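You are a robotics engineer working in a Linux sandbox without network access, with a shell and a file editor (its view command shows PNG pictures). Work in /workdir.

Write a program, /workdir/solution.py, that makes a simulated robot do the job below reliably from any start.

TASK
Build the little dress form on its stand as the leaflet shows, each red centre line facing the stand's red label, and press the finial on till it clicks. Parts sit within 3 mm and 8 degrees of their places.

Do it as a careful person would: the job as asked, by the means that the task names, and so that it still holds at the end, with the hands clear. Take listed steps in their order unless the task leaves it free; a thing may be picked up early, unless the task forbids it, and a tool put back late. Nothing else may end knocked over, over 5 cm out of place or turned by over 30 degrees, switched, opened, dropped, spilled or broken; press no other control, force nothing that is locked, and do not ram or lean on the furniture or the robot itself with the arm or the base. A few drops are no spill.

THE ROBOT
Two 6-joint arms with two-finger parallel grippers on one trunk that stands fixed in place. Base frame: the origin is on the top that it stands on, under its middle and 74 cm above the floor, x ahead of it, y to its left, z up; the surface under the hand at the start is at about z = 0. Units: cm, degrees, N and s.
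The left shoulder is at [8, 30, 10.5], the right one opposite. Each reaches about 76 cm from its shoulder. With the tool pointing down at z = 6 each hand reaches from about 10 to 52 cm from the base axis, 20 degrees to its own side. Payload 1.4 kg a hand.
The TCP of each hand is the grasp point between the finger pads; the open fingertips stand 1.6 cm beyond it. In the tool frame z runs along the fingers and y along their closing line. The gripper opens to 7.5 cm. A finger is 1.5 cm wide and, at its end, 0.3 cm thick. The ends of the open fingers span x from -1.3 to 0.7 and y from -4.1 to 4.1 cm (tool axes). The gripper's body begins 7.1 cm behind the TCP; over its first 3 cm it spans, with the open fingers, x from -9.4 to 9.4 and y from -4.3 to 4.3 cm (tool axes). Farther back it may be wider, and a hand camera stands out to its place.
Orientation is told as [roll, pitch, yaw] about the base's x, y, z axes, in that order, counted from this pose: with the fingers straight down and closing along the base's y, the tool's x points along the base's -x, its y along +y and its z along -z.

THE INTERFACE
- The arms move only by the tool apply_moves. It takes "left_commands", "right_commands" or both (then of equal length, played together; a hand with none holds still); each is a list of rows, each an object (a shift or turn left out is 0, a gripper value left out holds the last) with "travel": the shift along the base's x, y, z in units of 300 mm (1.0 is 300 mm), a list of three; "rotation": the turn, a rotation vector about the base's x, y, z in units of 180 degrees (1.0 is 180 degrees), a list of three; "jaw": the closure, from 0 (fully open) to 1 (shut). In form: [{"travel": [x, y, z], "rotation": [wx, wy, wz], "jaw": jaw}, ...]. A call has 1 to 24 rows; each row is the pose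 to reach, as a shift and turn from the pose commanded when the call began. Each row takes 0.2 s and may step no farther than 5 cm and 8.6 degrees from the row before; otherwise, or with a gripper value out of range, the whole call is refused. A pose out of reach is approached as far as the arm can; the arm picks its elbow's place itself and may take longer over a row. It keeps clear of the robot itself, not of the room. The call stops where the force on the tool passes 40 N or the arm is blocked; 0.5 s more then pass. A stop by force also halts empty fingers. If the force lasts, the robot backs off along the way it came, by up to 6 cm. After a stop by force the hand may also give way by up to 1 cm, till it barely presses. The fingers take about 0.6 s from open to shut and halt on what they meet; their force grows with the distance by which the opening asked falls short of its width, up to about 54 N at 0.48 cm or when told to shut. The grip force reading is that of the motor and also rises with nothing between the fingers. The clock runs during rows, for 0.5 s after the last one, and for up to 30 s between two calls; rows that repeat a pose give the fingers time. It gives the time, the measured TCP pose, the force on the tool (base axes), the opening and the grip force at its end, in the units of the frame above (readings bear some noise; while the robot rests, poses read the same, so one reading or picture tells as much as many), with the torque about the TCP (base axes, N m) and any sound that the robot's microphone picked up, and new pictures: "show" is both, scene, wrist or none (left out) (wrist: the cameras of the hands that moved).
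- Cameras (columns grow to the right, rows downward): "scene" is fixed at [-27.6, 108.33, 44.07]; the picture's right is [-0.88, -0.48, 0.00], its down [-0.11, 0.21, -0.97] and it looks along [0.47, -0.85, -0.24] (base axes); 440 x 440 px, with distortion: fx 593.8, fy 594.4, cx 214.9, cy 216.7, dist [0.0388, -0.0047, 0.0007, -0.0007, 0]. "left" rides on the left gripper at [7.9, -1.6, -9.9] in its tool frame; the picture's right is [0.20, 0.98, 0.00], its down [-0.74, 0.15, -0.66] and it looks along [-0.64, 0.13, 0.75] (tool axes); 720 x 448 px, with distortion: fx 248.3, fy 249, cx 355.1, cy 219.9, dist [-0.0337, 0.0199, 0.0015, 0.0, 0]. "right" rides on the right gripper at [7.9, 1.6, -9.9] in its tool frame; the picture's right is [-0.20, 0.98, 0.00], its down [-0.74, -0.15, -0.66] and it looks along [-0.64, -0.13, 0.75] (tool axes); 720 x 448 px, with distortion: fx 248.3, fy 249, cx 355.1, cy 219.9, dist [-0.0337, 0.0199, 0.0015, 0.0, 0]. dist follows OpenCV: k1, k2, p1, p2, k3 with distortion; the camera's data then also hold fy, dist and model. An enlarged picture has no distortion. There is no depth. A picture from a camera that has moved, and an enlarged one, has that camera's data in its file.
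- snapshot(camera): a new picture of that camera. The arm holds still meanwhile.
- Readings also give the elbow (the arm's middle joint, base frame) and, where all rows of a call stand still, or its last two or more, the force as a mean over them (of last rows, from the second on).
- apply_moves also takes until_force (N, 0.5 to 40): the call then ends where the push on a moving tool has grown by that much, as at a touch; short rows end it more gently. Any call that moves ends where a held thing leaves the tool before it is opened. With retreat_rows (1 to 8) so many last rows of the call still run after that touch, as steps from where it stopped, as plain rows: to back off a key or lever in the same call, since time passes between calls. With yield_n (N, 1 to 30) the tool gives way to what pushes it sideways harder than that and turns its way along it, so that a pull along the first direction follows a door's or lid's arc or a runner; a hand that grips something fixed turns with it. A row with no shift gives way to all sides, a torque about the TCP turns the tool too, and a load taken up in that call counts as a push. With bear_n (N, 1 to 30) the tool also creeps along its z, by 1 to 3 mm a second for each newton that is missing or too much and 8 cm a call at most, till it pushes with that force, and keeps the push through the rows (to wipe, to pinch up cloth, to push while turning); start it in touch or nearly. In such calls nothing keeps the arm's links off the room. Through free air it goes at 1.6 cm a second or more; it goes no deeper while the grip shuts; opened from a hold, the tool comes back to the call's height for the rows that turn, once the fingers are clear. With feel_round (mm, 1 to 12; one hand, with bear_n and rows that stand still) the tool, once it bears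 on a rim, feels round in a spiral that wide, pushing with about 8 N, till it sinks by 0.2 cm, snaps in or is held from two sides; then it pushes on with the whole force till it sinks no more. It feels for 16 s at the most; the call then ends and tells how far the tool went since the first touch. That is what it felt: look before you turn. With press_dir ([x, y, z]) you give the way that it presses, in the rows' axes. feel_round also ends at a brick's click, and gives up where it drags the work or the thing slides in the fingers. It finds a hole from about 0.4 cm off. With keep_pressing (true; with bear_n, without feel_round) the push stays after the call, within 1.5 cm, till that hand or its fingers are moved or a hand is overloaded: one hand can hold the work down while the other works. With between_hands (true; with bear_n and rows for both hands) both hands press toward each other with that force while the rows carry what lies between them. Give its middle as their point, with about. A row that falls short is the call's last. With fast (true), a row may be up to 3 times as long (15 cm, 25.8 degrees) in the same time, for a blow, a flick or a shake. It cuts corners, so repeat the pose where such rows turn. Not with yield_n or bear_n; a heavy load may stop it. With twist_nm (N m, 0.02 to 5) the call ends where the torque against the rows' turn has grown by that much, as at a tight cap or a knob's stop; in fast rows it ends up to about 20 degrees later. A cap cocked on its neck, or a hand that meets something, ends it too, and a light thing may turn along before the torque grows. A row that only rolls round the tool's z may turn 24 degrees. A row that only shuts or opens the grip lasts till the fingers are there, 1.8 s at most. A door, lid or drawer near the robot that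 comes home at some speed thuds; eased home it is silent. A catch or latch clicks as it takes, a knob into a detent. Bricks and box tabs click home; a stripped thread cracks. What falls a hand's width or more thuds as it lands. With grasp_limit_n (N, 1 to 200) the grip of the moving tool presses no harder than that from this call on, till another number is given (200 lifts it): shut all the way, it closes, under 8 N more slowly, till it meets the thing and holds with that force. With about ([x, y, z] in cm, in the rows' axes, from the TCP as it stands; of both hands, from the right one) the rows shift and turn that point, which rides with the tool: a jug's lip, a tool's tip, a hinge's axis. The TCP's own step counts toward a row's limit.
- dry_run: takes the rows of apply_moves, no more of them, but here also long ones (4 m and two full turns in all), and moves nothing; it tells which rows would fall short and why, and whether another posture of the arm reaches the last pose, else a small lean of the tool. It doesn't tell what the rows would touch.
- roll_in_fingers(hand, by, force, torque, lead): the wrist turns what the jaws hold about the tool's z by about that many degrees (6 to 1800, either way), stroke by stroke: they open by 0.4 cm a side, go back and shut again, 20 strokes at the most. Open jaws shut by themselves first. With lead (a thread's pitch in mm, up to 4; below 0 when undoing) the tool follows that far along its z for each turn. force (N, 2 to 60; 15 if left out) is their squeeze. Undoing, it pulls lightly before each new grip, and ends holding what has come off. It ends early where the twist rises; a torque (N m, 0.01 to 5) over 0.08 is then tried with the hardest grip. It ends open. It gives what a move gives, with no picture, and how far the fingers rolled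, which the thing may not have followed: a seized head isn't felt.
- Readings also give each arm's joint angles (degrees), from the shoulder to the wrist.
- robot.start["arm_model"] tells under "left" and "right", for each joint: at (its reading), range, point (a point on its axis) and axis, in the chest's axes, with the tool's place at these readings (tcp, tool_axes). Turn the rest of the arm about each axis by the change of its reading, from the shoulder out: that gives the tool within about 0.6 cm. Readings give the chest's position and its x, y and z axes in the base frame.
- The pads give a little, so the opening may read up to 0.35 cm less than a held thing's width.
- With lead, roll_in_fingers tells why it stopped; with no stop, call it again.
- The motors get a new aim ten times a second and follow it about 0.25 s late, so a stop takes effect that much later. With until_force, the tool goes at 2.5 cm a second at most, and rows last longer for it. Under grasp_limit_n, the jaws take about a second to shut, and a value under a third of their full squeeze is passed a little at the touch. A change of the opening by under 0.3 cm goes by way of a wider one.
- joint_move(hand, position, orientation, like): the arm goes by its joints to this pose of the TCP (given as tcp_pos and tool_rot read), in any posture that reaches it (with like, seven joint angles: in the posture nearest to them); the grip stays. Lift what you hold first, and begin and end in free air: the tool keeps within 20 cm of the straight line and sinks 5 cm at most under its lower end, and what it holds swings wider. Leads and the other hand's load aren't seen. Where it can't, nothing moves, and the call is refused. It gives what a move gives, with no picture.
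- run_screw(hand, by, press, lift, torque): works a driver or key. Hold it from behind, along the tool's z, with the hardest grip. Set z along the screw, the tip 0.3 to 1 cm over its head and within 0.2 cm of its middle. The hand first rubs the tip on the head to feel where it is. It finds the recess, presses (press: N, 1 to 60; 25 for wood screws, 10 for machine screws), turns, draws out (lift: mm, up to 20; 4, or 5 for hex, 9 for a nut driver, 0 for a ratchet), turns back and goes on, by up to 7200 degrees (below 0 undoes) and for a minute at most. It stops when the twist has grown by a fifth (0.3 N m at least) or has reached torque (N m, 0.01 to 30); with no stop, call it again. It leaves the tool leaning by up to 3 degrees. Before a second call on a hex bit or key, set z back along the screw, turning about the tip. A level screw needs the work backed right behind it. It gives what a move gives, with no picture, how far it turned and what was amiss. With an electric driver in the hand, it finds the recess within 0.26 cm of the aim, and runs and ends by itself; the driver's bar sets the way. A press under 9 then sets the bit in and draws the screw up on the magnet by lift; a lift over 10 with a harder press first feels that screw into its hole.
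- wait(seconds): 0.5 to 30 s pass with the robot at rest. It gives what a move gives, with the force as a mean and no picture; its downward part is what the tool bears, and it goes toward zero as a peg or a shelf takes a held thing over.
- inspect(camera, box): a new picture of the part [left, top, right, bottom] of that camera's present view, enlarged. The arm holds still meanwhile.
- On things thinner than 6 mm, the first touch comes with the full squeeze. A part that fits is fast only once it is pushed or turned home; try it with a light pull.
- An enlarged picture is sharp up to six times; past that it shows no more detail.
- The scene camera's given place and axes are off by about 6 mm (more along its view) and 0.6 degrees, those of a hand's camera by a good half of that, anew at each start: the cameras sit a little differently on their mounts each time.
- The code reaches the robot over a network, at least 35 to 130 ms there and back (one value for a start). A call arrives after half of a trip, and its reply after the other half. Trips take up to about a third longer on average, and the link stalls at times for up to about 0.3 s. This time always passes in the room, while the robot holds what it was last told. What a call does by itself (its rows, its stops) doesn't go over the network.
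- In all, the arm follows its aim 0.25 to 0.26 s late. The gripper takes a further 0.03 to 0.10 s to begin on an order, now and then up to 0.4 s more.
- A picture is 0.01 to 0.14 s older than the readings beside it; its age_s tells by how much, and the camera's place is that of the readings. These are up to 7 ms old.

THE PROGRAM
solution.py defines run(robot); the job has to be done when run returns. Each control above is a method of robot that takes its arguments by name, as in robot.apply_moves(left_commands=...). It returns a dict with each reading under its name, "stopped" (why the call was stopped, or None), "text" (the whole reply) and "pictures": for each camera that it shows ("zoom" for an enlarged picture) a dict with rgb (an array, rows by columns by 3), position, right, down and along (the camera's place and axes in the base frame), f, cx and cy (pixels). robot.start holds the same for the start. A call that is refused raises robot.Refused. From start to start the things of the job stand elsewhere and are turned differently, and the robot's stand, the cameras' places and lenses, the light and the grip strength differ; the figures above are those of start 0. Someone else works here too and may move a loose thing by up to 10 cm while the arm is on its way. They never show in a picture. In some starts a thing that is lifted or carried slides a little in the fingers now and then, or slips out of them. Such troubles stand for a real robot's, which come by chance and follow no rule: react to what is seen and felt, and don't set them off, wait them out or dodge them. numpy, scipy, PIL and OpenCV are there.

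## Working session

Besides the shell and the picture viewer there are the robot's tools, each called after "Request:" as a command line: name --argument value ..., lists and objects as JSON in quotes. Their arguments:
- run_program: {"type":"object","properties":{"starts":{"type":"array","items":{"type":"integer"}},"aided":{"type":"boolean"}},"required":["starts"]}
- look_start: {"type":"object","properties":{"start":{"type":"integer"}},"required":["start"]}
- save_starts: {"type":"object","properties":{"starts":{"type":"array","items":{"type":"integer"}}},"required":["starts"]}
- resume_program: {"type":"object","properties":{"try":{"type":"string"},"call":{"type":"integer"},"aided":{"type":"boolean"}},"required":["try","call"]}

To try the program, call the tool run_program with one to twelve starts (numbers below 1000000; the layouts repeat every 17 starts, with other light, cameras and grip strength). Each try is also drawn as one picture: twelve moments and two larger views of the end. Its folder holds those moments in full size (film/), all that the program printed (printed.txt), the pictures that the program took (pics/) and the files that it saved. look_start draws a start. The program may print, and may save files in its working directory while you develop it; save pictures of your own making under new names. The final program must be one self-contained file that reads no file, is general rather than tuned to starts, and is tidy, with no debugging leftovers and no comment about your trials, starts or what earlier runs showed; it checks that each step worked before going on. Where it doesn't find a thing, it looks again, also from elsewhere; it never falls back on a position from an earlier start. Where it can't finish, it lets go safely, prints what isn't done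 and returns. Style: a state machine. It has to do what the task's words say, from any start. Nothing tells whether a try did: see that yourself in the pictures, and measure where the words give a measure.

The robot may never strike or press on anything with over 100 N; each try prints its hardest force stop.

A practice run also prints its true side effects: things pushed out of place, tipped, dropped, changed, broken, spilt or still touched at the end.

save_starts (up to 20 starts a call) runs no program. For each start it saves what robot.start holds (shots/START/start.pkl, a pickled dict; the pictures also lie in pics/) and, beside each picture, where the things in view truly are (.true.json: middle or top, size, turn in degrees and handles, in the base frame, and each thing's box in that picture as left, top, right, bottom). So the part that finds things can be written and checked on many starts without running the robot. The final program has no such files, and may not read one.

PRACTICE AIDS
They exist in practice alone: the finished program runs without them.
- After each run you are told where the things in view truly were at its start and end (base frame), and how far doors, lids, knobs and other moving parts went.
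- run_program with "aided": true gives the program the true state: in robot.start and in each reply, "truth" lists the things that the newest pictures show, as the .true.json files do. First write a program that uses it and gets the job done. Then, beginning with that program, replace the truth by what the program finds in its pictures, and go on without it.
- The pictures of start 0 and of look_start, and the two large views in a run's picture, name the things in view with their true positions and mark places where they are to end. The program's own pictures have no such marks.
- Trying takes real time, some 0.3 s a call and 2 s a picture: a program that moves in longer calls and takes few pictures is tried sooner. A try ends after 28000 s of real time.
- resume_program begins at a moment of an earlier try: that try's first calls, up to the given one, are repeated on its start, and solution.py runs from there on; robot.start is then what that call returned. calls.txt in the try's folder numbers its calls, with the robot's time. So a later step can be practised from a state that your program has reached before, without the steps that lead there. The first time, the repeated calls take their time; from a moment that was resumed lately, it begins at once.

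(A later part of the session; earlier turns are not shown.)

View /workdir/v/a.jpg

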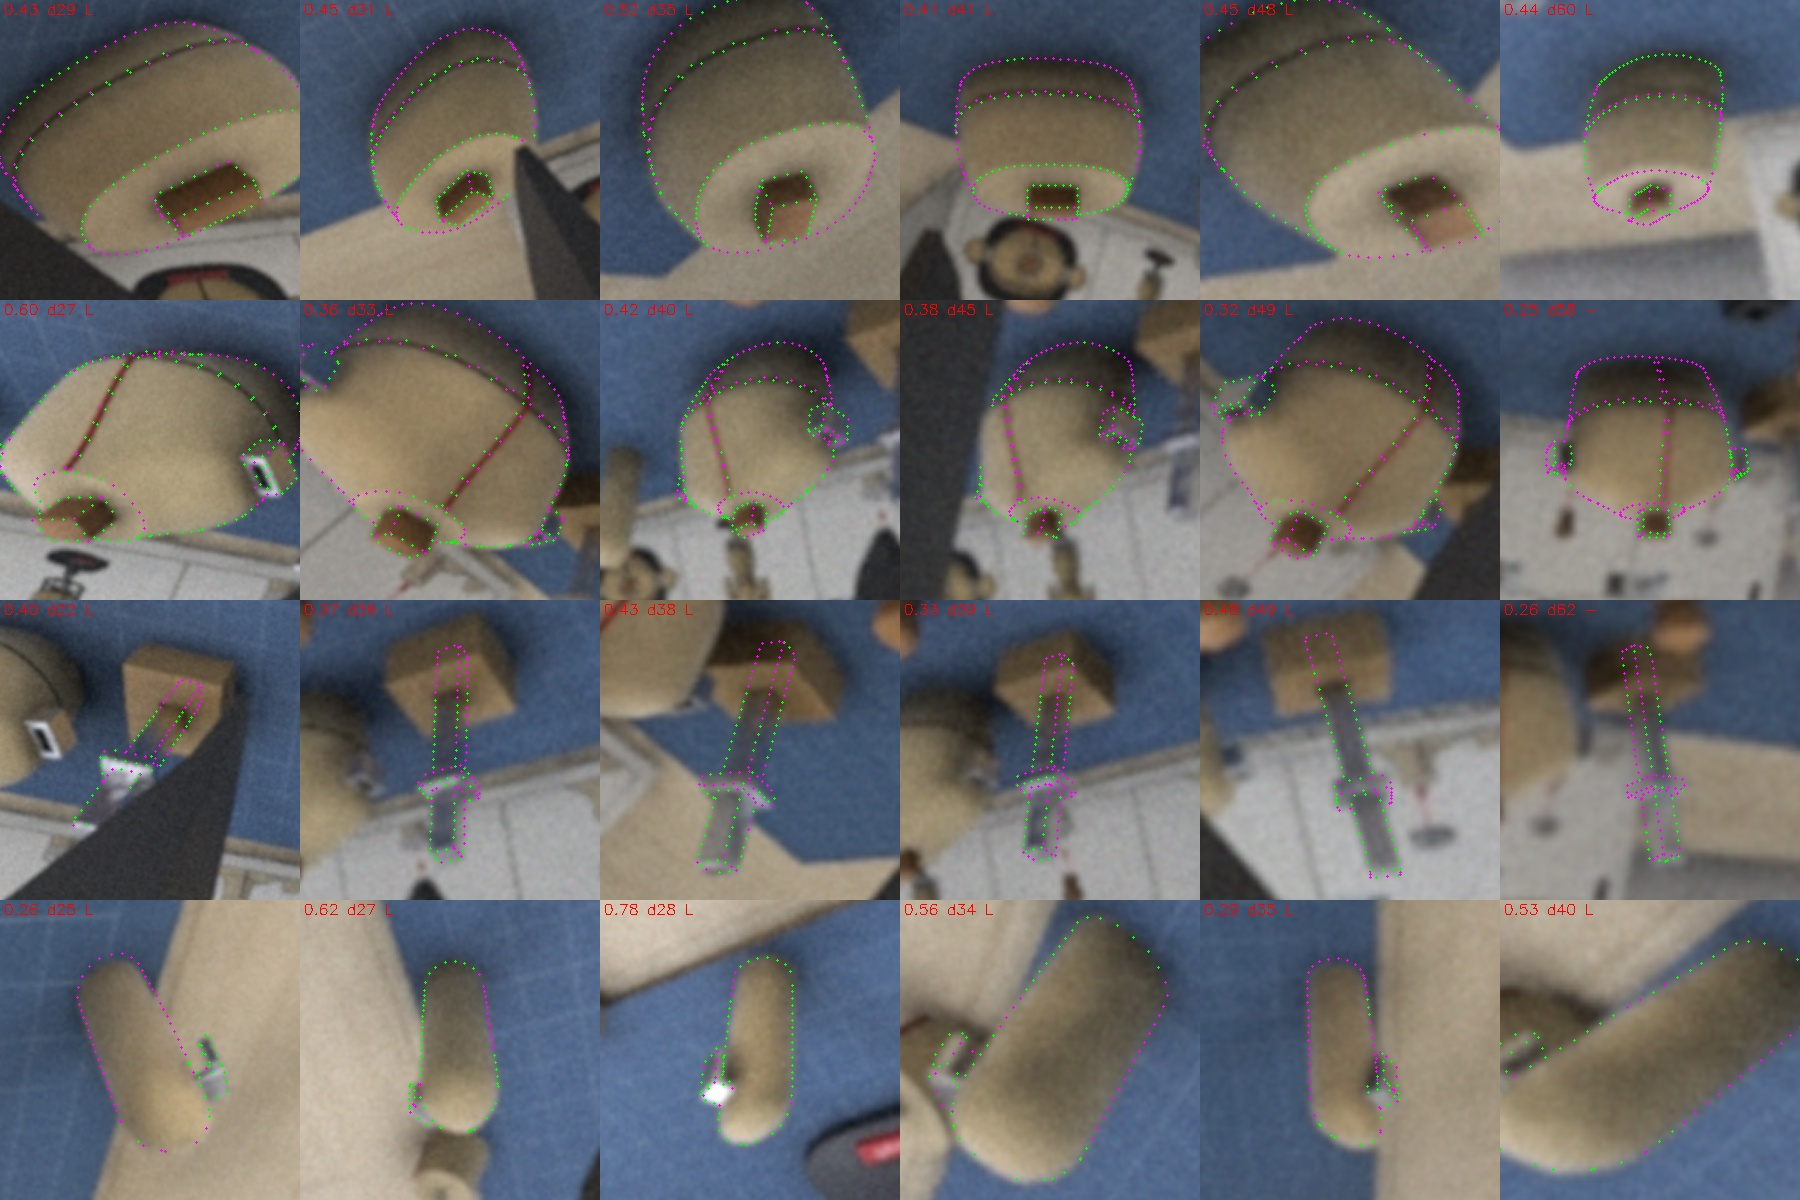

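```bash
cd /workdir; ls; wc -l src/*.py; cat mk.sh; cat e7.py; cat xlib.py; cat brief.sh
```

```text
bench
bench.py
brief.sh
dev.py
dryrows.pkl
e1.py
e2.py
e3.py
e4.py
e5.py
e6.py
e7.py
e8.py
ed.py
fake.py
fitshape.py
g006.pkl
grid.py
init.json
kin.py
lay.py
lib0.py
lib1.py
lying.pkl
mk.sh
mkbench.py
mont.py
o1.txt
o2.txt
off1.txt
off2.txt
pics
replay.py
res.sh
runs
shapes.json
shapes_dev.py
shots
solution.py
src
src_bak1
src_bak2
src_bak3
src_bak4
src_bak5
src_bak6
start0
t1.py
t10.py
t11.py
t12.py
t13.py
t14.py
t15.py
t16.py
t17.py
t18.py
t19.py
t2.py
t20.py
t21.py
t22.py
t23.py
t24.py
t25.py
t26.py
t27.py
t28.py
t29.py
t3.py
t30.py
t31.py
t32.py
t33.py
t34.py
t35.py
t36.py
t37.py
t38.py
t39.py
t4.py
t40.py
t41.py
t42.py
t43.py
t44.py
t45.py
t5.py
t6.py
t7.py
t8.py
t9.py
v
viz.py
xlib.py
   235 src/a_geom.py
   204 src/b_view.py
   212 src/c_shape.py
    85 src/d_parts.py
   171 src/e_fit.py
   198 src/f_room.py
   252 src/g_rig.py
   264 src/h_plan.py
    86 src/i_scout.py
   214 src/j_find.py
   185 src/k_eyes.py
   467 src/l_job.py
  2573 total
#!/bin/bash
cat src/[a-y]_*.py xlib.py $1 > solution.py
_identify=Eyes.identify
def identify(self,finder,arm=None):
    r=self.rig.robot; save('finder_%04d.pkl'%r.n,(self,[m.shot for m in finder.maps],finder.cells),r); _identify(self,finder,arm)
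Eyes.identify=identify
def run(robot):
    robot=Counter(robot); pickle.dump(robot.start,open('start.pkl','wb'))
    try: Job(robot).run()
    finally:
        pickle.dump(CALLS,open('calls.pkl','wb')); import resource; print('rss',resource.getrusage(resource.RUSAGE_SELF).ru_maxrss//1024,'.'*3000)

import pickle,time,io,os
np.set_printoptions(precision=2,suppress=True,linewidth=200)
NAMES=dict(hip='hip',waist='waist',bust='bust',neck='neck s',arm='arm',plate='plate',finial='finial',pole='pole',stand='small form',cage='cage')
def tkind(t):
    for k,n in NAMES.items():
        if n in t['name']: return k
def truth_pose(kind,t):
    off=dict(arm=[.33,0,0],hip=[0,-.13,0],bust=[0,.22,0]).get(kind,[0,0,0])
    return pose(np.r_[t['centre'][:2],max(t['foot_top_z'][0],.6) if t['foot_top_z'][0]>.3 else 0]+rz(t['yaw'])@off,rz(t['yaw']))
_gs=gripper_shape
def gripper_shape(*a):
    s=_gs(*a); s.key=a; return s
def show(T): return '%s yaw %.1f lean %.1f'%(T[:3,3],yaw_of(T),lean_of(T))
KNOWN={'stopped','text','clock','chest position','chest axes','pictures','arm_model','truth'}|{h+'_'+k for h in HANDS for k in ('tcp_pos','tool_rot','force','wrist_torque','finger_gap','grasp_force','joint angles','elbow')}
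CALLS=[]; T0=time.time()
class Counter:
    def __init__(self,robot,n=0): self.r=robot; self.n=n; self.start=robot.start; self.Refused=robot.Refused; self.last={}
    def __getattr__(self,name):
        f=getattr(self.r,name)
        def g(**k):
            self.n+=1; t=time.time(); rep=f(**k); self.last=rep; CALLS.append((self.n,name,k,{x:v for x,v in rep.items() if x not in ('pictures','text','arm_model')},time.time()-t))
            extra=[x for x in rep if x not in KNOWN and not any(w in x for w in ('mean force','joints allow','taken','cx and cy'))]
            if extra: print('   [%d] extra'%self.n,{x:rep[x] for x in extra})
            if rep.get('stopped'): print('   [%d] stopped:'%self.n,rep['stopped'])
            return rep
        return g
def unpack_lens(png,f,centre,dist,cast=0.0):
    return Lens(dict(rgb=cv2.imdecode(png,1),f=f[0],fy=f[1],cx=centre[0],cy=centre[1],dist=dist),cast)
def save(path,obj,robot=None):
    G={id(v):k for k,v in globals().items() if isinstance(v,type) and getattr(v,'__module__',None)==Thing.__module__}
    G.update({id(ROUND):'ROUND',id(SQUARE):'SQUARE'})
    S={id(v):k for k,v in SHAPES.items()}; J={id(v):k for k,v in STEPS.items()}
    class Pk(pickle.Pickler):
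        def persistent_id(self,o):
            if robot is not None and o is robot: return ('robot',)
            if id(o) in G: return ('g',G[id(o)])
            if id(o) in S: return ('s',S[id(o)])
            if id(o) in J: return ('j',J[id(o)])
            if isinstance(o,Shape) and hasattr(o,'key'): return ('k',o.key)
            if isinstance(o,Lens):
                if not hasattr(o,'png'): o.png=cv2.imencode('.png',o.rgb)[1]
                return ('l',(o.png,o.f,o.centre,o.distortion,o.cast))
    with open(path,'wb') as f: Pk(f).dump(obj)
def load(path,robot=None):
    lenses={}
    class Un(pickle.Unpickler):
        def persistent_load(self,p):
            if p[0]=='l':
                if id(p[1][0]) not in lenses: lenses[id(p[1][0])]=unpack_lens(*p[1])
                return lenses[id(p[1][0])]
            return robot if p[0]=='robot' else globals()[p[1]] if p[0]=='g' else SHAPES[p[1]] if p[0]=='s' else STEPS.get(p[1]) if p[0]=='j' else gripper_shape(*p[1])
    return Un(open(path,'rb')).load()
JOB=[None]; NPIC=[0]; PICS=True
def true_of(thing):
    rd=JOB[0].rig.readings if JOB[0] else {}
    c=[t for t in rd.get('truth') or [] if tkind(t)==thing.kind]; b=TRUEBOARD
    if not c or not b: return ''
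    T=pose(b[0])@inverse(JOB[0].room.board)@thing.pose; P=carry(T,thing.shape.skin); m=(P.max(0)+P.min(0))/2 if is_lying(T) else carry(T,thing.shape.middle)
    t=min(c,key=lambda t:np.linalg.norm(t['centre']-m))
    return ' TRUE d%s yaw %.0f tilt %.0f'%(m-t['centre'],t['yaw'],t['tilt'])+' (own yaw %.0f)'%yaw_of(T)
TRUEBOARD=[]
def overlay(shot,things,others=()):
    im=np.ascontiguousarray(shot.lens.rgb[...,::-1])
    for tr in trace_all(things,[shot],others,0.1):
        for u,s in zip(shot.project(tr.P),tr.support()):
            cv2.circle(im,(int(u[0]*16),int(u[1]*16)),14,(0,255,0) if s>.4 else (255,0,255),-1,cv2.LINE_AA,4)
    return im
def fmt(x):
    if isinstance(x,Thing): return x.kind+' '+show(x.pose)+true_of(x)
    if isinstance(x,Leg): return '%s grip yaw %.0f tilt %.0f w %.1f %s %s'%(x.arm.hand,yaw_of(x.grip@pose(R=FINGERS_DOWN)),180-lean_of(x.grip),x.width,'FINAL' if x.final else 'stage',show(x.goal))
    return str(x)
def log(tag,*a):
    job=JOB[0]
    if tag=='STATE':
        job=JOB[0]=a[1]; r=job.rig.robot
        if not TRUEBOARD: TRUEBOARD.extend([t['centre'][:2]+[0] for t in r.start.get('truth') or [] if 'board' in t['name']][:1])
        print('==',a[0].name,job.name,'call',r.n,'clock',job.rig.readings.get('clock'),'real %.0f cpu %.0f'%(time.time()-T0,time.process_time()),flush=True)
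        if PICS and a[0].name in ('CHOOSE','SEARCH','RECOVER','AUDIT'): save('state_%04d_%s.pkl'%(r.n,a[0].name),job,r)
    elif tag=='TROUBLE':
        print(tag,repr(a[0]))
        if not isinstance(a[0],Trouble): import traceback; print(traceback.format_exc())
    elif tag.strip()=='refit':
        kind,s,trial,shots,others=a; NPIC[0]+=1; n=job.rig.robot.n if job else 0
        print(tag,s,'#%d'%n,fmt(trial[0]))
        if PICS:
            cv2.imwrite('fit_%04d_%s.jpg'%(n,kind),np.hstack([overlay(z,trial,others) for z in shots[:3]]),[cv2.IMWRITE_JPEG_QUALITY,80])
    else: print(tag,*map(fmt,a))
#!/bin/bash
grep -E "found|plan |TROUBLE|stopped|extra|check |SEARCH|no viewpoint|Not done|built|Traceback|Error|== (RECOVER|WITHDRAW)" $1/printed.txt | cut -c1-${2:-175}
```

```bash
cd /workdir; cat src/j_find.py src/k_eyes.py
```

```text
# ---------------------------------------------------------------- finding parts

def directions(count):
    z, around = np.linspace(-1, 1, count), 2.39996 * np.arange(count)
    return np.c_[np.sqrt(1 - z * z) * np.cos(around), np.sqrt(1 - z * z) * np.sin(around), z]


SIGHT_LINES = directions(200)

# The turns that a coarse search has to tell apart, for a part that stands upright.
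SEARCH_TURNS = {
    'stand': range(0, 180, 15), 'holder': range(0, 90, 22), 'hip': range(0, 180, 15), 'bust': range(0, 360, 18),
    'waist': range(0, 180, 18), 'cage': range(0, 180, 15), 'arm': range(0, 360, 45), 'neck': (0, 90), 'finial': (0,),
    'plate': (0,), 'pole': (0, 30, 60),
}


@functools.cache
def sketch(kind, line):
    """Some points of a part's outline as seen along one of the sight lines, and their normals."""
    P, N, _, _ = SHAPES[kind].outline(SHAPES[kind].middle + 30 * SIGHT_LINES[line])
    return np.stack([P, N])[:, np.linspace(0, len(P) - 1, 40).astype(int)].astype('f4')


@functools.cache
def attitudes(kind):
    """The ways, other than upright, in which a part can come to rest."""
    skin, downs = SHAPES[kind].skin - SHAPES[kind].middle, directions(1500)
    height = (skin @ downs.T).max(0)
    found = [-EZ]
    for i in np.argsort(height):
        if height[i] <= height[downs @ downs[i] > 0.97].min() + 0.01 and (found @ downs[i]).max() < 0.75:
            found.append(downs[i])
    return [turn_between(down, -EZ) if down[2] < 0.999 else rx(180) for down in found[1:]]


class EdgeMap:
    """For each pixel of a picture and each of eight directions, how far it is to an edge that runs so."""

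    def __init__(self, shot):
        self.shot = shot
        r, g, b = np.moveaxis(shot.lens.tones(1.0), -1, 0)
        channels = np.dstack([(r + g + b) / 3, r - b, 1.4 * (r - g)])
        gx, gy = (cv2.Sobel(channels, cv2.CV_32F, *order) / 8 for order in ((1, 0), (0, 1)))
        even, odd = (gx * gx - gy * gy).sum(-1), 2 * (gx * gy).sum(-1)
        strength, angle = np.hypot(even, odd) ** 0.5, np.arctan2(odd, even) / 2
        y, x = np.indices(r.shape, 'f4')
        beside = [cv2.remap(strength, x + s * np.cos(angle), y + s * np.sin(angle), cv2.INTER_LINEAR) for s in (-1, 1)]
        blue = cv2.erode(blue_in(shot.lens), np.ones((5, 5), 'u1')) > 0
        edge = (strength >= np.maximum(*beside)) & (strength > max(0.018, 3.5 * np.median(strength))) & ~blue
        self.distance = np.array([cv2.distanceTransform((~edge | (np.cos(2 * angle - k * np.pi / 4) < 0.72)).astype('u1'), cv2.DIST_L2, 3)
                                  for k in range(8)])
        coarse = np.c_[x[::4, ::4].ravel(), y[::4, ::4].ravel()]
        free = shot.sees(carry(shot.pose, 24 * shot.lens.rays(coarse.astype(float))))
        self.free = cv2.resize(free.reshape(x[::4, ::4].shape).astype('u1'), r.shape[::-1], interpolation=cv2.INTER_NEAREST) > 0

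    def look_up(self, C):
        """Rows and columns of points in the camera's frame, and whether the picture shows them."""
        uv = self.shot.lens.pixels(C)
        u, v = np.moveaxis(np.clip(uv + 0.5, 0, self.shot.lens.size - 1).astype(int), -1, 0)
        return v, u, self.free[v, u] & (C[..., 2] > 1)

    def is_bare(self, P):
        """Whether the picture shows the points, and no edge anywhere near them."""
        C = carry(inverse(self.shot.pose), P)
        v, u, shown = self.look_up(C)
        reach = 3.2 * self.shot.lens.f[0] / np.maximum(C[:, 2], 1)
        around = cv2.distanceTransform(self.free.astype('u1'), cv2.DIST_L2, 3)[v, u]
        return shown & (self.distance[:, v, u].min(0) > reach) & (around > reach)

    def match(self, kind, poses, tolerance):
        """For each pose, how much of the outline lies on edges, and how much of it the picture shows."""
        local = (inverse(self.shot.pose) @ poses).astype('f4')
        R, middle = local[:, :3, :3], local[:, :3, :3] @ SHAPES[kind].middle + local[:, :3, 3]
        near = self.shot.lens.shows(self.shot.lens.pixels(middle), -10) & (np.linalg.norm(middle, axis=1) < 58) & (middle[:, 2] > 4)
        hits, total = np.zeros((2, len(poses)))
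        if near.any():
            lines, index = np.unique((-(middle[near, None] @ R[near])[:, 0] @ SIGHT_LINES.T).argmax(1), return_inverse=True)
            turned_sketch = np.array([sketch(kind, line) for line in lines])[index] @ R[near, None].swapaxes(-1, -2)
            C, N = turned_sketch[:, 0] + local[near, None, :3, 3], turned_sketch[:, 1]
            v, u, shown = self.look_up(C)
            way = np.round(np.arctan2(N[..., 1], N[..., 0]) * 8 / np.pi).astype(int) % 8
            miss = self.distance[way, v, u] * C[..., 2] / self.shot.lens.f[0] / tolerance
            hits[near], total[near] = (np.maximum(0, 1 - miss * miss) * shown).mean(1), shown.mean(1)
        return hits, total


def resting(room, kind, turn, places):
    """Poses of a part that is turned so and rests at each of the places, leaning where it is on the board's edge."""
    skin = (SHAPES[kind].skin - SHAPES[kind].middle) @ turn.T
    foot = skin[skin[:, 2] < skin[:, 2].min() + 0.3, :2]
    local = (places - room.board[:3, 3]) @ room.board[:3, :2]
    beyond = np.abs(local) - BOARD_HALF
    outward = (np.sign(local) * (beyond == beyond.max(1, keepdims=True))) @ room.board[:2, :2].T
    beyond, extent = beyond.max(1), foot @ outward.T
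    lean = np.where((beyond > 0) & (beyond < -extent.min(0) - 0.1), BOARD_TOP / np.maximum(beyond + extent.max(0), 1.8), 0)
    R = Rotation.from_rotvec(np.cross(EZ, np.c_[outward, 0 * lean]) * lean[:, None]).as_matrix()
    poses = np.tile(np.eye(4), (len(places), 1, 1))
    poses[:, :3, :3] = R @ turn
    poses[:, :3, 3] = np.c_[places[:, :2], np.where(beyond > 0, lean * extent.max(0), BOARD_TOP)]
    poses[:, :3, 3] -= R @ (turn @ SHAPES[kind].middle + skin[:, 2].min() * EZ)
    return poses


def loose_doubt(room, thing, turn, shift):
    """How far off a loose part may be; where it stands flat, it can neither lean nor float."""
    foot = carry(thing.pose, thing.shape.skin[thing.shape.skin[:, 2] < 0.3])
    inside = room.inside_board(foot)
    if lean_of(thing.pose) < 3 and thing.pose[2, 3] < 1 and (inside.min() > -0.5 * np.ptp(inside) + 0.8 or inside.max() < -0.8):
        return spread([1.5 if thing.kind == 'pole' else 0.25] * 2 + [turn], [shift, shift, 0.04])
    return spread([max(3, turn / 3)] * 2 + [turn], [shift, shift, 0.25])


# The red marks: points along each, the way it faces, and how many degrees round the part its surroundings reach.
MARKS = {kind: (SHAPES[kind].solids[0].front_line(), -EY, sweep)
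         for kind, sweep in (('hip', 20), ('waist', 24), ('bust', 22), ('neck', 36))}
MARKS['stand'] = (along_line([0, -3.8, 1.4], [0, -2.6, 1.4]), EZ, 80)


def red_evidence(thing, shots, others):
    """How strongly the pictures speak for the red mark where the thing's pose has it: over 0 for, under 0 against."""
    line, normal, sweep = MARKS[thing.kind]
    fan = carry(thing.pose, [line @ rz(angle).T for angle in np.linspace(-sweep, sweep, 25)])
    total = 0.0
    for shot in shots:
        facing = unit(shot.eye - fan[12]) @ thing.pose[:3, :3] @ normal
        seen = shot.sees(fan[12], [thing, *others]) & (facing > 0.25)
        if seen.sum() >= 4:
            tones = sample(shot.lens.tones(1.0), shot.project(fan[:, seen]))
            redness = np.median(tones[..., 0] - tones[..., 1], 1)
            contrast = redness[8:17].max() - max(np.median(redness[:7]), np.median(redness[-7:]))
            pixels = min(2, 0.19 * facing[seen].mean() * shot.lens.f[0] / np.linalg.norm(shot.eye - thing.middle))
            total += seen.mean() * pixels * np.clip(contrast / (0.025 * pixels + 0.015) - 1, -0.7, 1)
    return total


def face_front(thing, shots, others):
    """Turns a part about its axis to where the pictures have its red mark; True if that changed its pose."""
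    if thing.kind not in MARKS:
        return False
    poses = [thing.pose @ pose(R=rz(turn)) for turn in (ROUND if thing.kind == 'neck' else (0, 180))]
    evidence = np.array([red_evidence(thing.moved(at), shots, others) for at in poses])
    if evidence.max() - evidence[0] < 0.15 + 0.3 * evidence.max():
        return False
    thing.pose = poses[(ndimage.gaussian_filter1d(evidence, len(poses) / 20, mode='wrap') + evidence / 2).argmax()]
    return True


class Finder:
    """Searches pictures for parts round a place on the table."""

    def __init__(self, room, centre, radius):
        self.room, self.maps = room, []
        self.cells = room.table_cells(centre, radius, 1.0)

    def add(self, shot):
        self.maps.append(EdgeMap(shot))
        self.cells = self.cells[~self.maps[-1].is_bare(self.cells + EZ)]

    def score(self, kind, poses, tolerance):
        hits, total = np.sum([edges.match(kind, poses, tolerance) for edges in self.maps], 0)
        return hits / (total + 0.8)

    def proposals(self, kind, turns, count):
        """The poses, well apart, at which the part's outline lies best on the edges."""
        cells = self.cells
        for thing in self.room.things:
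            if (thing.kind, kind) != ('holder', 'pole') and thing.pose[2, 3] < 4:
                cells = cells[thing.gap(cells + 0.6 * EZ) > 0.3]
        if not len(cells):
            return []
        scores = np.array([self.score(kind, resting(self.room, kind, turn, cells), 1.0) for turn in turns])
        steps = np.array(list(itertools.product((-0.5, 0, 0.5), (-0.5, 0, 0.5), [0])))
        found = []
        for _ in range(4 * count):
            i, j = np.unravel_index(scores.argmax(), scores.shape)
            alike = [np.trace(turn.T @ turns[i]) > 2.3 for turn in turns]
            scores[np.ix_(alike, np.linalg.norm(cells - cells[j], axis=1) < 1.9)] = 0
            poses = np.concatenate([resting(self.room, kind, rz(d) @ turns[i], cells[j] + steps) for d in (-7, 0, 7)])
            fine = self.score(kind, poses, 0.5)
            found.append((fine.max(), poses[fine.argmax()]))
        return [at for score, at in sorted(found, key=lambda item: -item[0])[:count] if score > 0.2]

    def views(self, thing):
        """The pictures that show the thing best."""
        points = carry(thing.pose, thing.shape.skin[::10])
        worth = [edges.shot.sees(points, self.room.things).mean() / np.linalg.norm(edges.shot.eye - thing.middle) for edges in self.maps]
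        return [self.maps[i].shot for i in np.argsort(worth)[::-1][:6] if worth[i] > 0.006]

    def verified(self, thing):
        """Fits the part, and tells how far the pictures bear it out."""
        shots = self.views(thing)
        for reaches in ((0.7, 0.4), (0.25, 0.15)):
            thing.doubt = loose_doubt(self.room, thing, 12, 0.6)
            fit([thing], shots, self.room.things, reaches, cameras=False)
        values = [trace.support() for trace in trace_all([thing], shots, self.room.things, 0.1)]
        return sum(value.mean() for value in values) / (len(values) + 0.5) if len(values) > 1 else 0.0

    def find(self, kind, any_way_up):
        """The best supported part of that kind which isn't known yet, and its support."""
        starts = self.proposals(kind, [rz(yaw) for yaw in SEARCH_TURNS[kind]], 3)
        starts += [thing.pose for thing in self.room.things if (thing.kind, kind) == ('holder', 'pole')]
        if any_way_up and kind not in ('stand', 'holder', 'plate'):
            starts += self.proposals(kind, [rz(yaw) @ turn for turn in attitudes(kind) for yaw in range(0, 360, 20)], 6)
        things = [Thing(kind, SHAPES[kind], at) for at in starts]
        scores = [self.verified(thing) for thing in things]
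        log('      find', kind, any_way_up, np.round(scores, 2))
        if not things:
            return None, 0.0
        thing = things[np.argmax(scores)]
        if face_front(thing, [edges.shot for edges in self.maps], self.room.things):
            self.verified(thing)
        return thing, max(scores)

# ---------------------------------------------------------------- keeping track of things

# Everything that is to be found, in the order in which it is looked for.
KIT = ('stand', 'holder', 'hip', 'bust', 'waist', 'cage', 'pole', 'first arm', 'second arm', 'neck', 'finial', 'plate')
PLAIN, PRESENT = 0.62, 0.4

# Nearly round parts show their turn only by a small mark, so they are also fitted from these other turns.
VAGUE_TURNS = {'arm': (-28, -14, 14, 28), 'neck': (-18, -9, 9, 18)}

Attempt = collections.namedtuple('Attempt', 'merit share part bases cameras')


def points_of(thing, every=5):
    return carry(thing.pose, thing.shape.skin[::every])


class Eyes:
    """Knows where the things of the kit are, and keeps that in step with what the cameras show."""

    def __init__(self, planner):
        self.planner, self.rig, self.room = planner, planner.rig, planner.room
        self.parts = {}
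        self.last_seen = {}
        self.doubted = []

    @property
    def missing(self):
        return [name for name in KIT if name not in self.parts]

    def forget(self, name):
        self.last_seen[name] = thing = self.parts.pop(name)
        if thing in self.room.things:
            self.room.things.remove(thing)

    def calibrate(self):
        """Finds the fingers and the board, and returns the pictures taken for that."""
        arms, taken = list(self.rig.arms.values()), []
        for arm in arms:
            picture = self.rig.robot.start['pictures'][arm.hand]
            arm.find_fingers(Lens(picture, arm.cast))
            taken.append((arm, arm.snapshot(picture)))
        for turn in (0, 35, -30):
            for arm in arms:
                start = arm.tool
                way = [start, lifted(start @ pose(R=ry(-22)), 6)] if turn == 0 else [start]
                arm.follow([joints_for(arm.hand, T, 9) for T in [*way, lookout(arm.hand, turn)]])
                self.rig.pause()
                taken.append((arm, arm.snapshot()))
                if arm.model.eye is arm.model.mount:
                    arm.find_fingers(taken[-1][1].lens)
            self.room.board = find_board([shot for _, shot in taken])
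            if self.room.board is not None:
                for arm, shot in taken[::-1]:
                    arm.locate(shot)
                if all(arm.model.sightings for arm in arms):
                    break
        if not any(arm.model.sightings for arm in arms):
            self.room.board = None
            raise Trouble('the project board is nowhere to be seen')
        self.rig.recentre([shot for _, shot in taken])
        return taken

    def look_round(self, scout, arm, looks):
        self.rig.park(arm.other)
        return [(arm, shot) for shot in (scout.look(arm) for _ in range(looks)) if shot]

    def survey(self, taken):
        """Looks over the whole table with both hands and finds what it can."""
        scout = Scout(self.planner, self.room.board[:3, 3], 45, [shot for _, shot in taken])
        for arm in self.rig.arms.values():
            taken = taken + self.look_round(scout, arm, 5)
        for arm, shot in taken:
            if not shot.located:
                arm.locate(shot)
        self.rig.recentre(scout.shots)
        finder = Finder(self.room, self.room.board[:3, 3], 58)
        for shot in scout.shots:
            finder.add(shot)
        self.identify(finder)
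        return scout, finder

    def search(self, centre, radius, looks, tools=None):
        """Looks round a place, with one free hand after the other, until nothing is missing."""
        arms = sorted((arm for arm in self.rig.arms.values() if not arm.load), key=lambda arm: -SIDE[arm.hand] * centre[1])
        for arm in arms:
            arm.climb()
        self.room.unseen = 10.5
        scout, finder = tools or (Scout(self.planner, centre, radius), Finder(self.room, centre, radius + 10))
        for arm in arms:
            for _, shot in self.look_round(scout, arm, looks):
                finder.add(shot)
            self.identify(finder, arm)
            if not self.missing:
                break

    def identify(self, finder, arm=None):
        """Finds missing things in the finder's pictures; the arm, if one is given, takes a closer look at doubtful finds."""
        for any_way_up, enough in ((False, 0.48), (True, 0.42)):
            for name in self.missing:
                thing, share = finder.find(kind_of(name), any_way_up)
                if share > enough or arm and any_way_up and share > 0.24 and self.holds_up(thing, arm):
                    self.parts[name] = thing
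                    self.room.things.append(thing)
                    log('   found', name, thing)
        if not self.missing:
            self.room.unseen = 0.0

    def holds_up(self, thing, arm):
        self.look_from(arm, self.planner.viewpoints(arm, points_of(thing), [arm.other.tool], []))
        return self.confirm(thing, arm, 0.5) is not None

    def look_from(self, arm, views):
        """Takes a picture from the first of the poses that the arm gets to, or else from where it is; tells which."""
        arrived = any(arm.travel(T, 1) for T in views)
        if not arrived:
            log('   no viewpoint', len(views))
        self.rig.pause()
        arm.snapshot()
        return arrived

    def refit(self, thing, shots, starts, doubt, base=None):
        """Fits a thing, and its base with it, from one start after the other until it shows plainly; tells the support."""
        others = [other for other in self.room.things if other not in (thing, base)]

        def attempt(at, reach, handicap=0):
            part, cameras = thing.moved(at, doubt(thing.moved(at), reach)), [copy.copy(shot) for shot in shots]
            bases = [base.moved(base.pose, spread([0.3, 0.3, 1], [0.16 * reach] * 2 + [0.03]))] if base else []
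            fit([part, *bases], cameras, others, [r for r in (1.2, 0.8, 0.45, 0.2, 0.1) if r <= reach])
            share, merit = support(part, cameras, others + bases)
            return Attempt(merit - handicap, share, part, bases, cameras)

        attempts = []
        for late, (at, reach) in enumerate(starts):
            fresh = [attempt(at, reach, late)]
            part = copy.copy(fresh[0].part)
            if face_front(part, fresh[0].cameras, others + fresh[0].bases):
                fresh.append(attempt(part.pose, reach, late - 4))
            attempts += fresh + [attempt(option.part.pose @ pose(R=rz(turn)), 0.5, late + 5 + abs(turn) / 6)
                                 for option in fresh for turn in VAGUE_TURNS.get(thing.kind, ())]
            best = max(attempts, key=lambda option: (option.share > PRESENT, option.merit))
            if late and best.share > PLAIN:
                break
        log('      refit', thing.kind, '%.2f' % best.share, [best.part, *best.bases], best.cameras, others)
        if best.share > PRESENT:
            for known, fitted in zip([*shots, thing, base], [*best.cameras, best.part, *best.bases]):
                known.pose = fitted.pose
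        return best.share

    def confirm(self, thing, arm, enough=PRESENT):
        """Measures a loose part from close by; tells the error of the arm's pose there, or None if the part is gone."""
        shot = arm.zoom(points_of(thing))
        starts = [(thing.pose, 0.5), (thing.pose, 1.2)]
        if self.refit(thing, [shot], starts, lambda part, reach: loose_doubt(self.room, part, 8 * reach, 0.6 * reach)) > enough:
            return arm.error_in(shot)
        return None

    def measure_load(self, arm, shots, base=None):
        """Measures how the part lies in the fingers, even if it has slid; tells the error of the arm's pose, or None."""
        held, tool = arm.carried(), arm.tool
        slides = [pose([x, 0, z], ry(turn)) for x, z, turn in
                  [(0, 0, 0), (0, 0.8, 0), (0, 0, 14), (0, 0, -14), (0.8, 0.3, 0), (-0.8, 0.3, 0), (0, 0.5, 28), (0, 0.5, -28)]]
        starts = [(held.pose, 0.5), (held.pose, 0.8)] + [(tool @ slide @ arm.load.pose, 1.2) for slide in slides]
        for shot in shots:
            shot.doubt = shot.doubt + spread(0.1, 0.05)
        if self.refit(held, shots, starts, lambda part, width: spread(6 * width ** 2, 0.5 * width ** 2), base) <= PRESENT:
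            return None
        error = arm.error_in(shots[0])
        arm.load.pose = inverse(tool) @ error @ held.pose
        return error

    def check_round(self, shot):
        """The names of the things that the picture should show and doesn't."""
        edges, gone = EdgeMap(shot), []
        screens = self.room.things + [arm.carried() for arm in self.rig.arms.values() if arm.load]
        for name, thing in self.parts.items():
            if thing in self.room.things and np.linalg.norm(thing.middle - shot.eye) < 36 and self.doubted.count(name) < 2:
                in_view = shot.sees(points_of(thing), [other for other in screens if other is not thing]).mean()
                (hits,), (total,) = edges.match(thing.kind, thing.pose[None], 0.6)
                if in_view > 0.75 and total > 0.7 and thing.pose[2, 3] < 4 and name != 'holder':
                    log('      round', name, '%.2f' % (hits / total))
                    if hits < 0.2 * total:
                        gone.append(name)
        self.doubted += gone
        return gone
```

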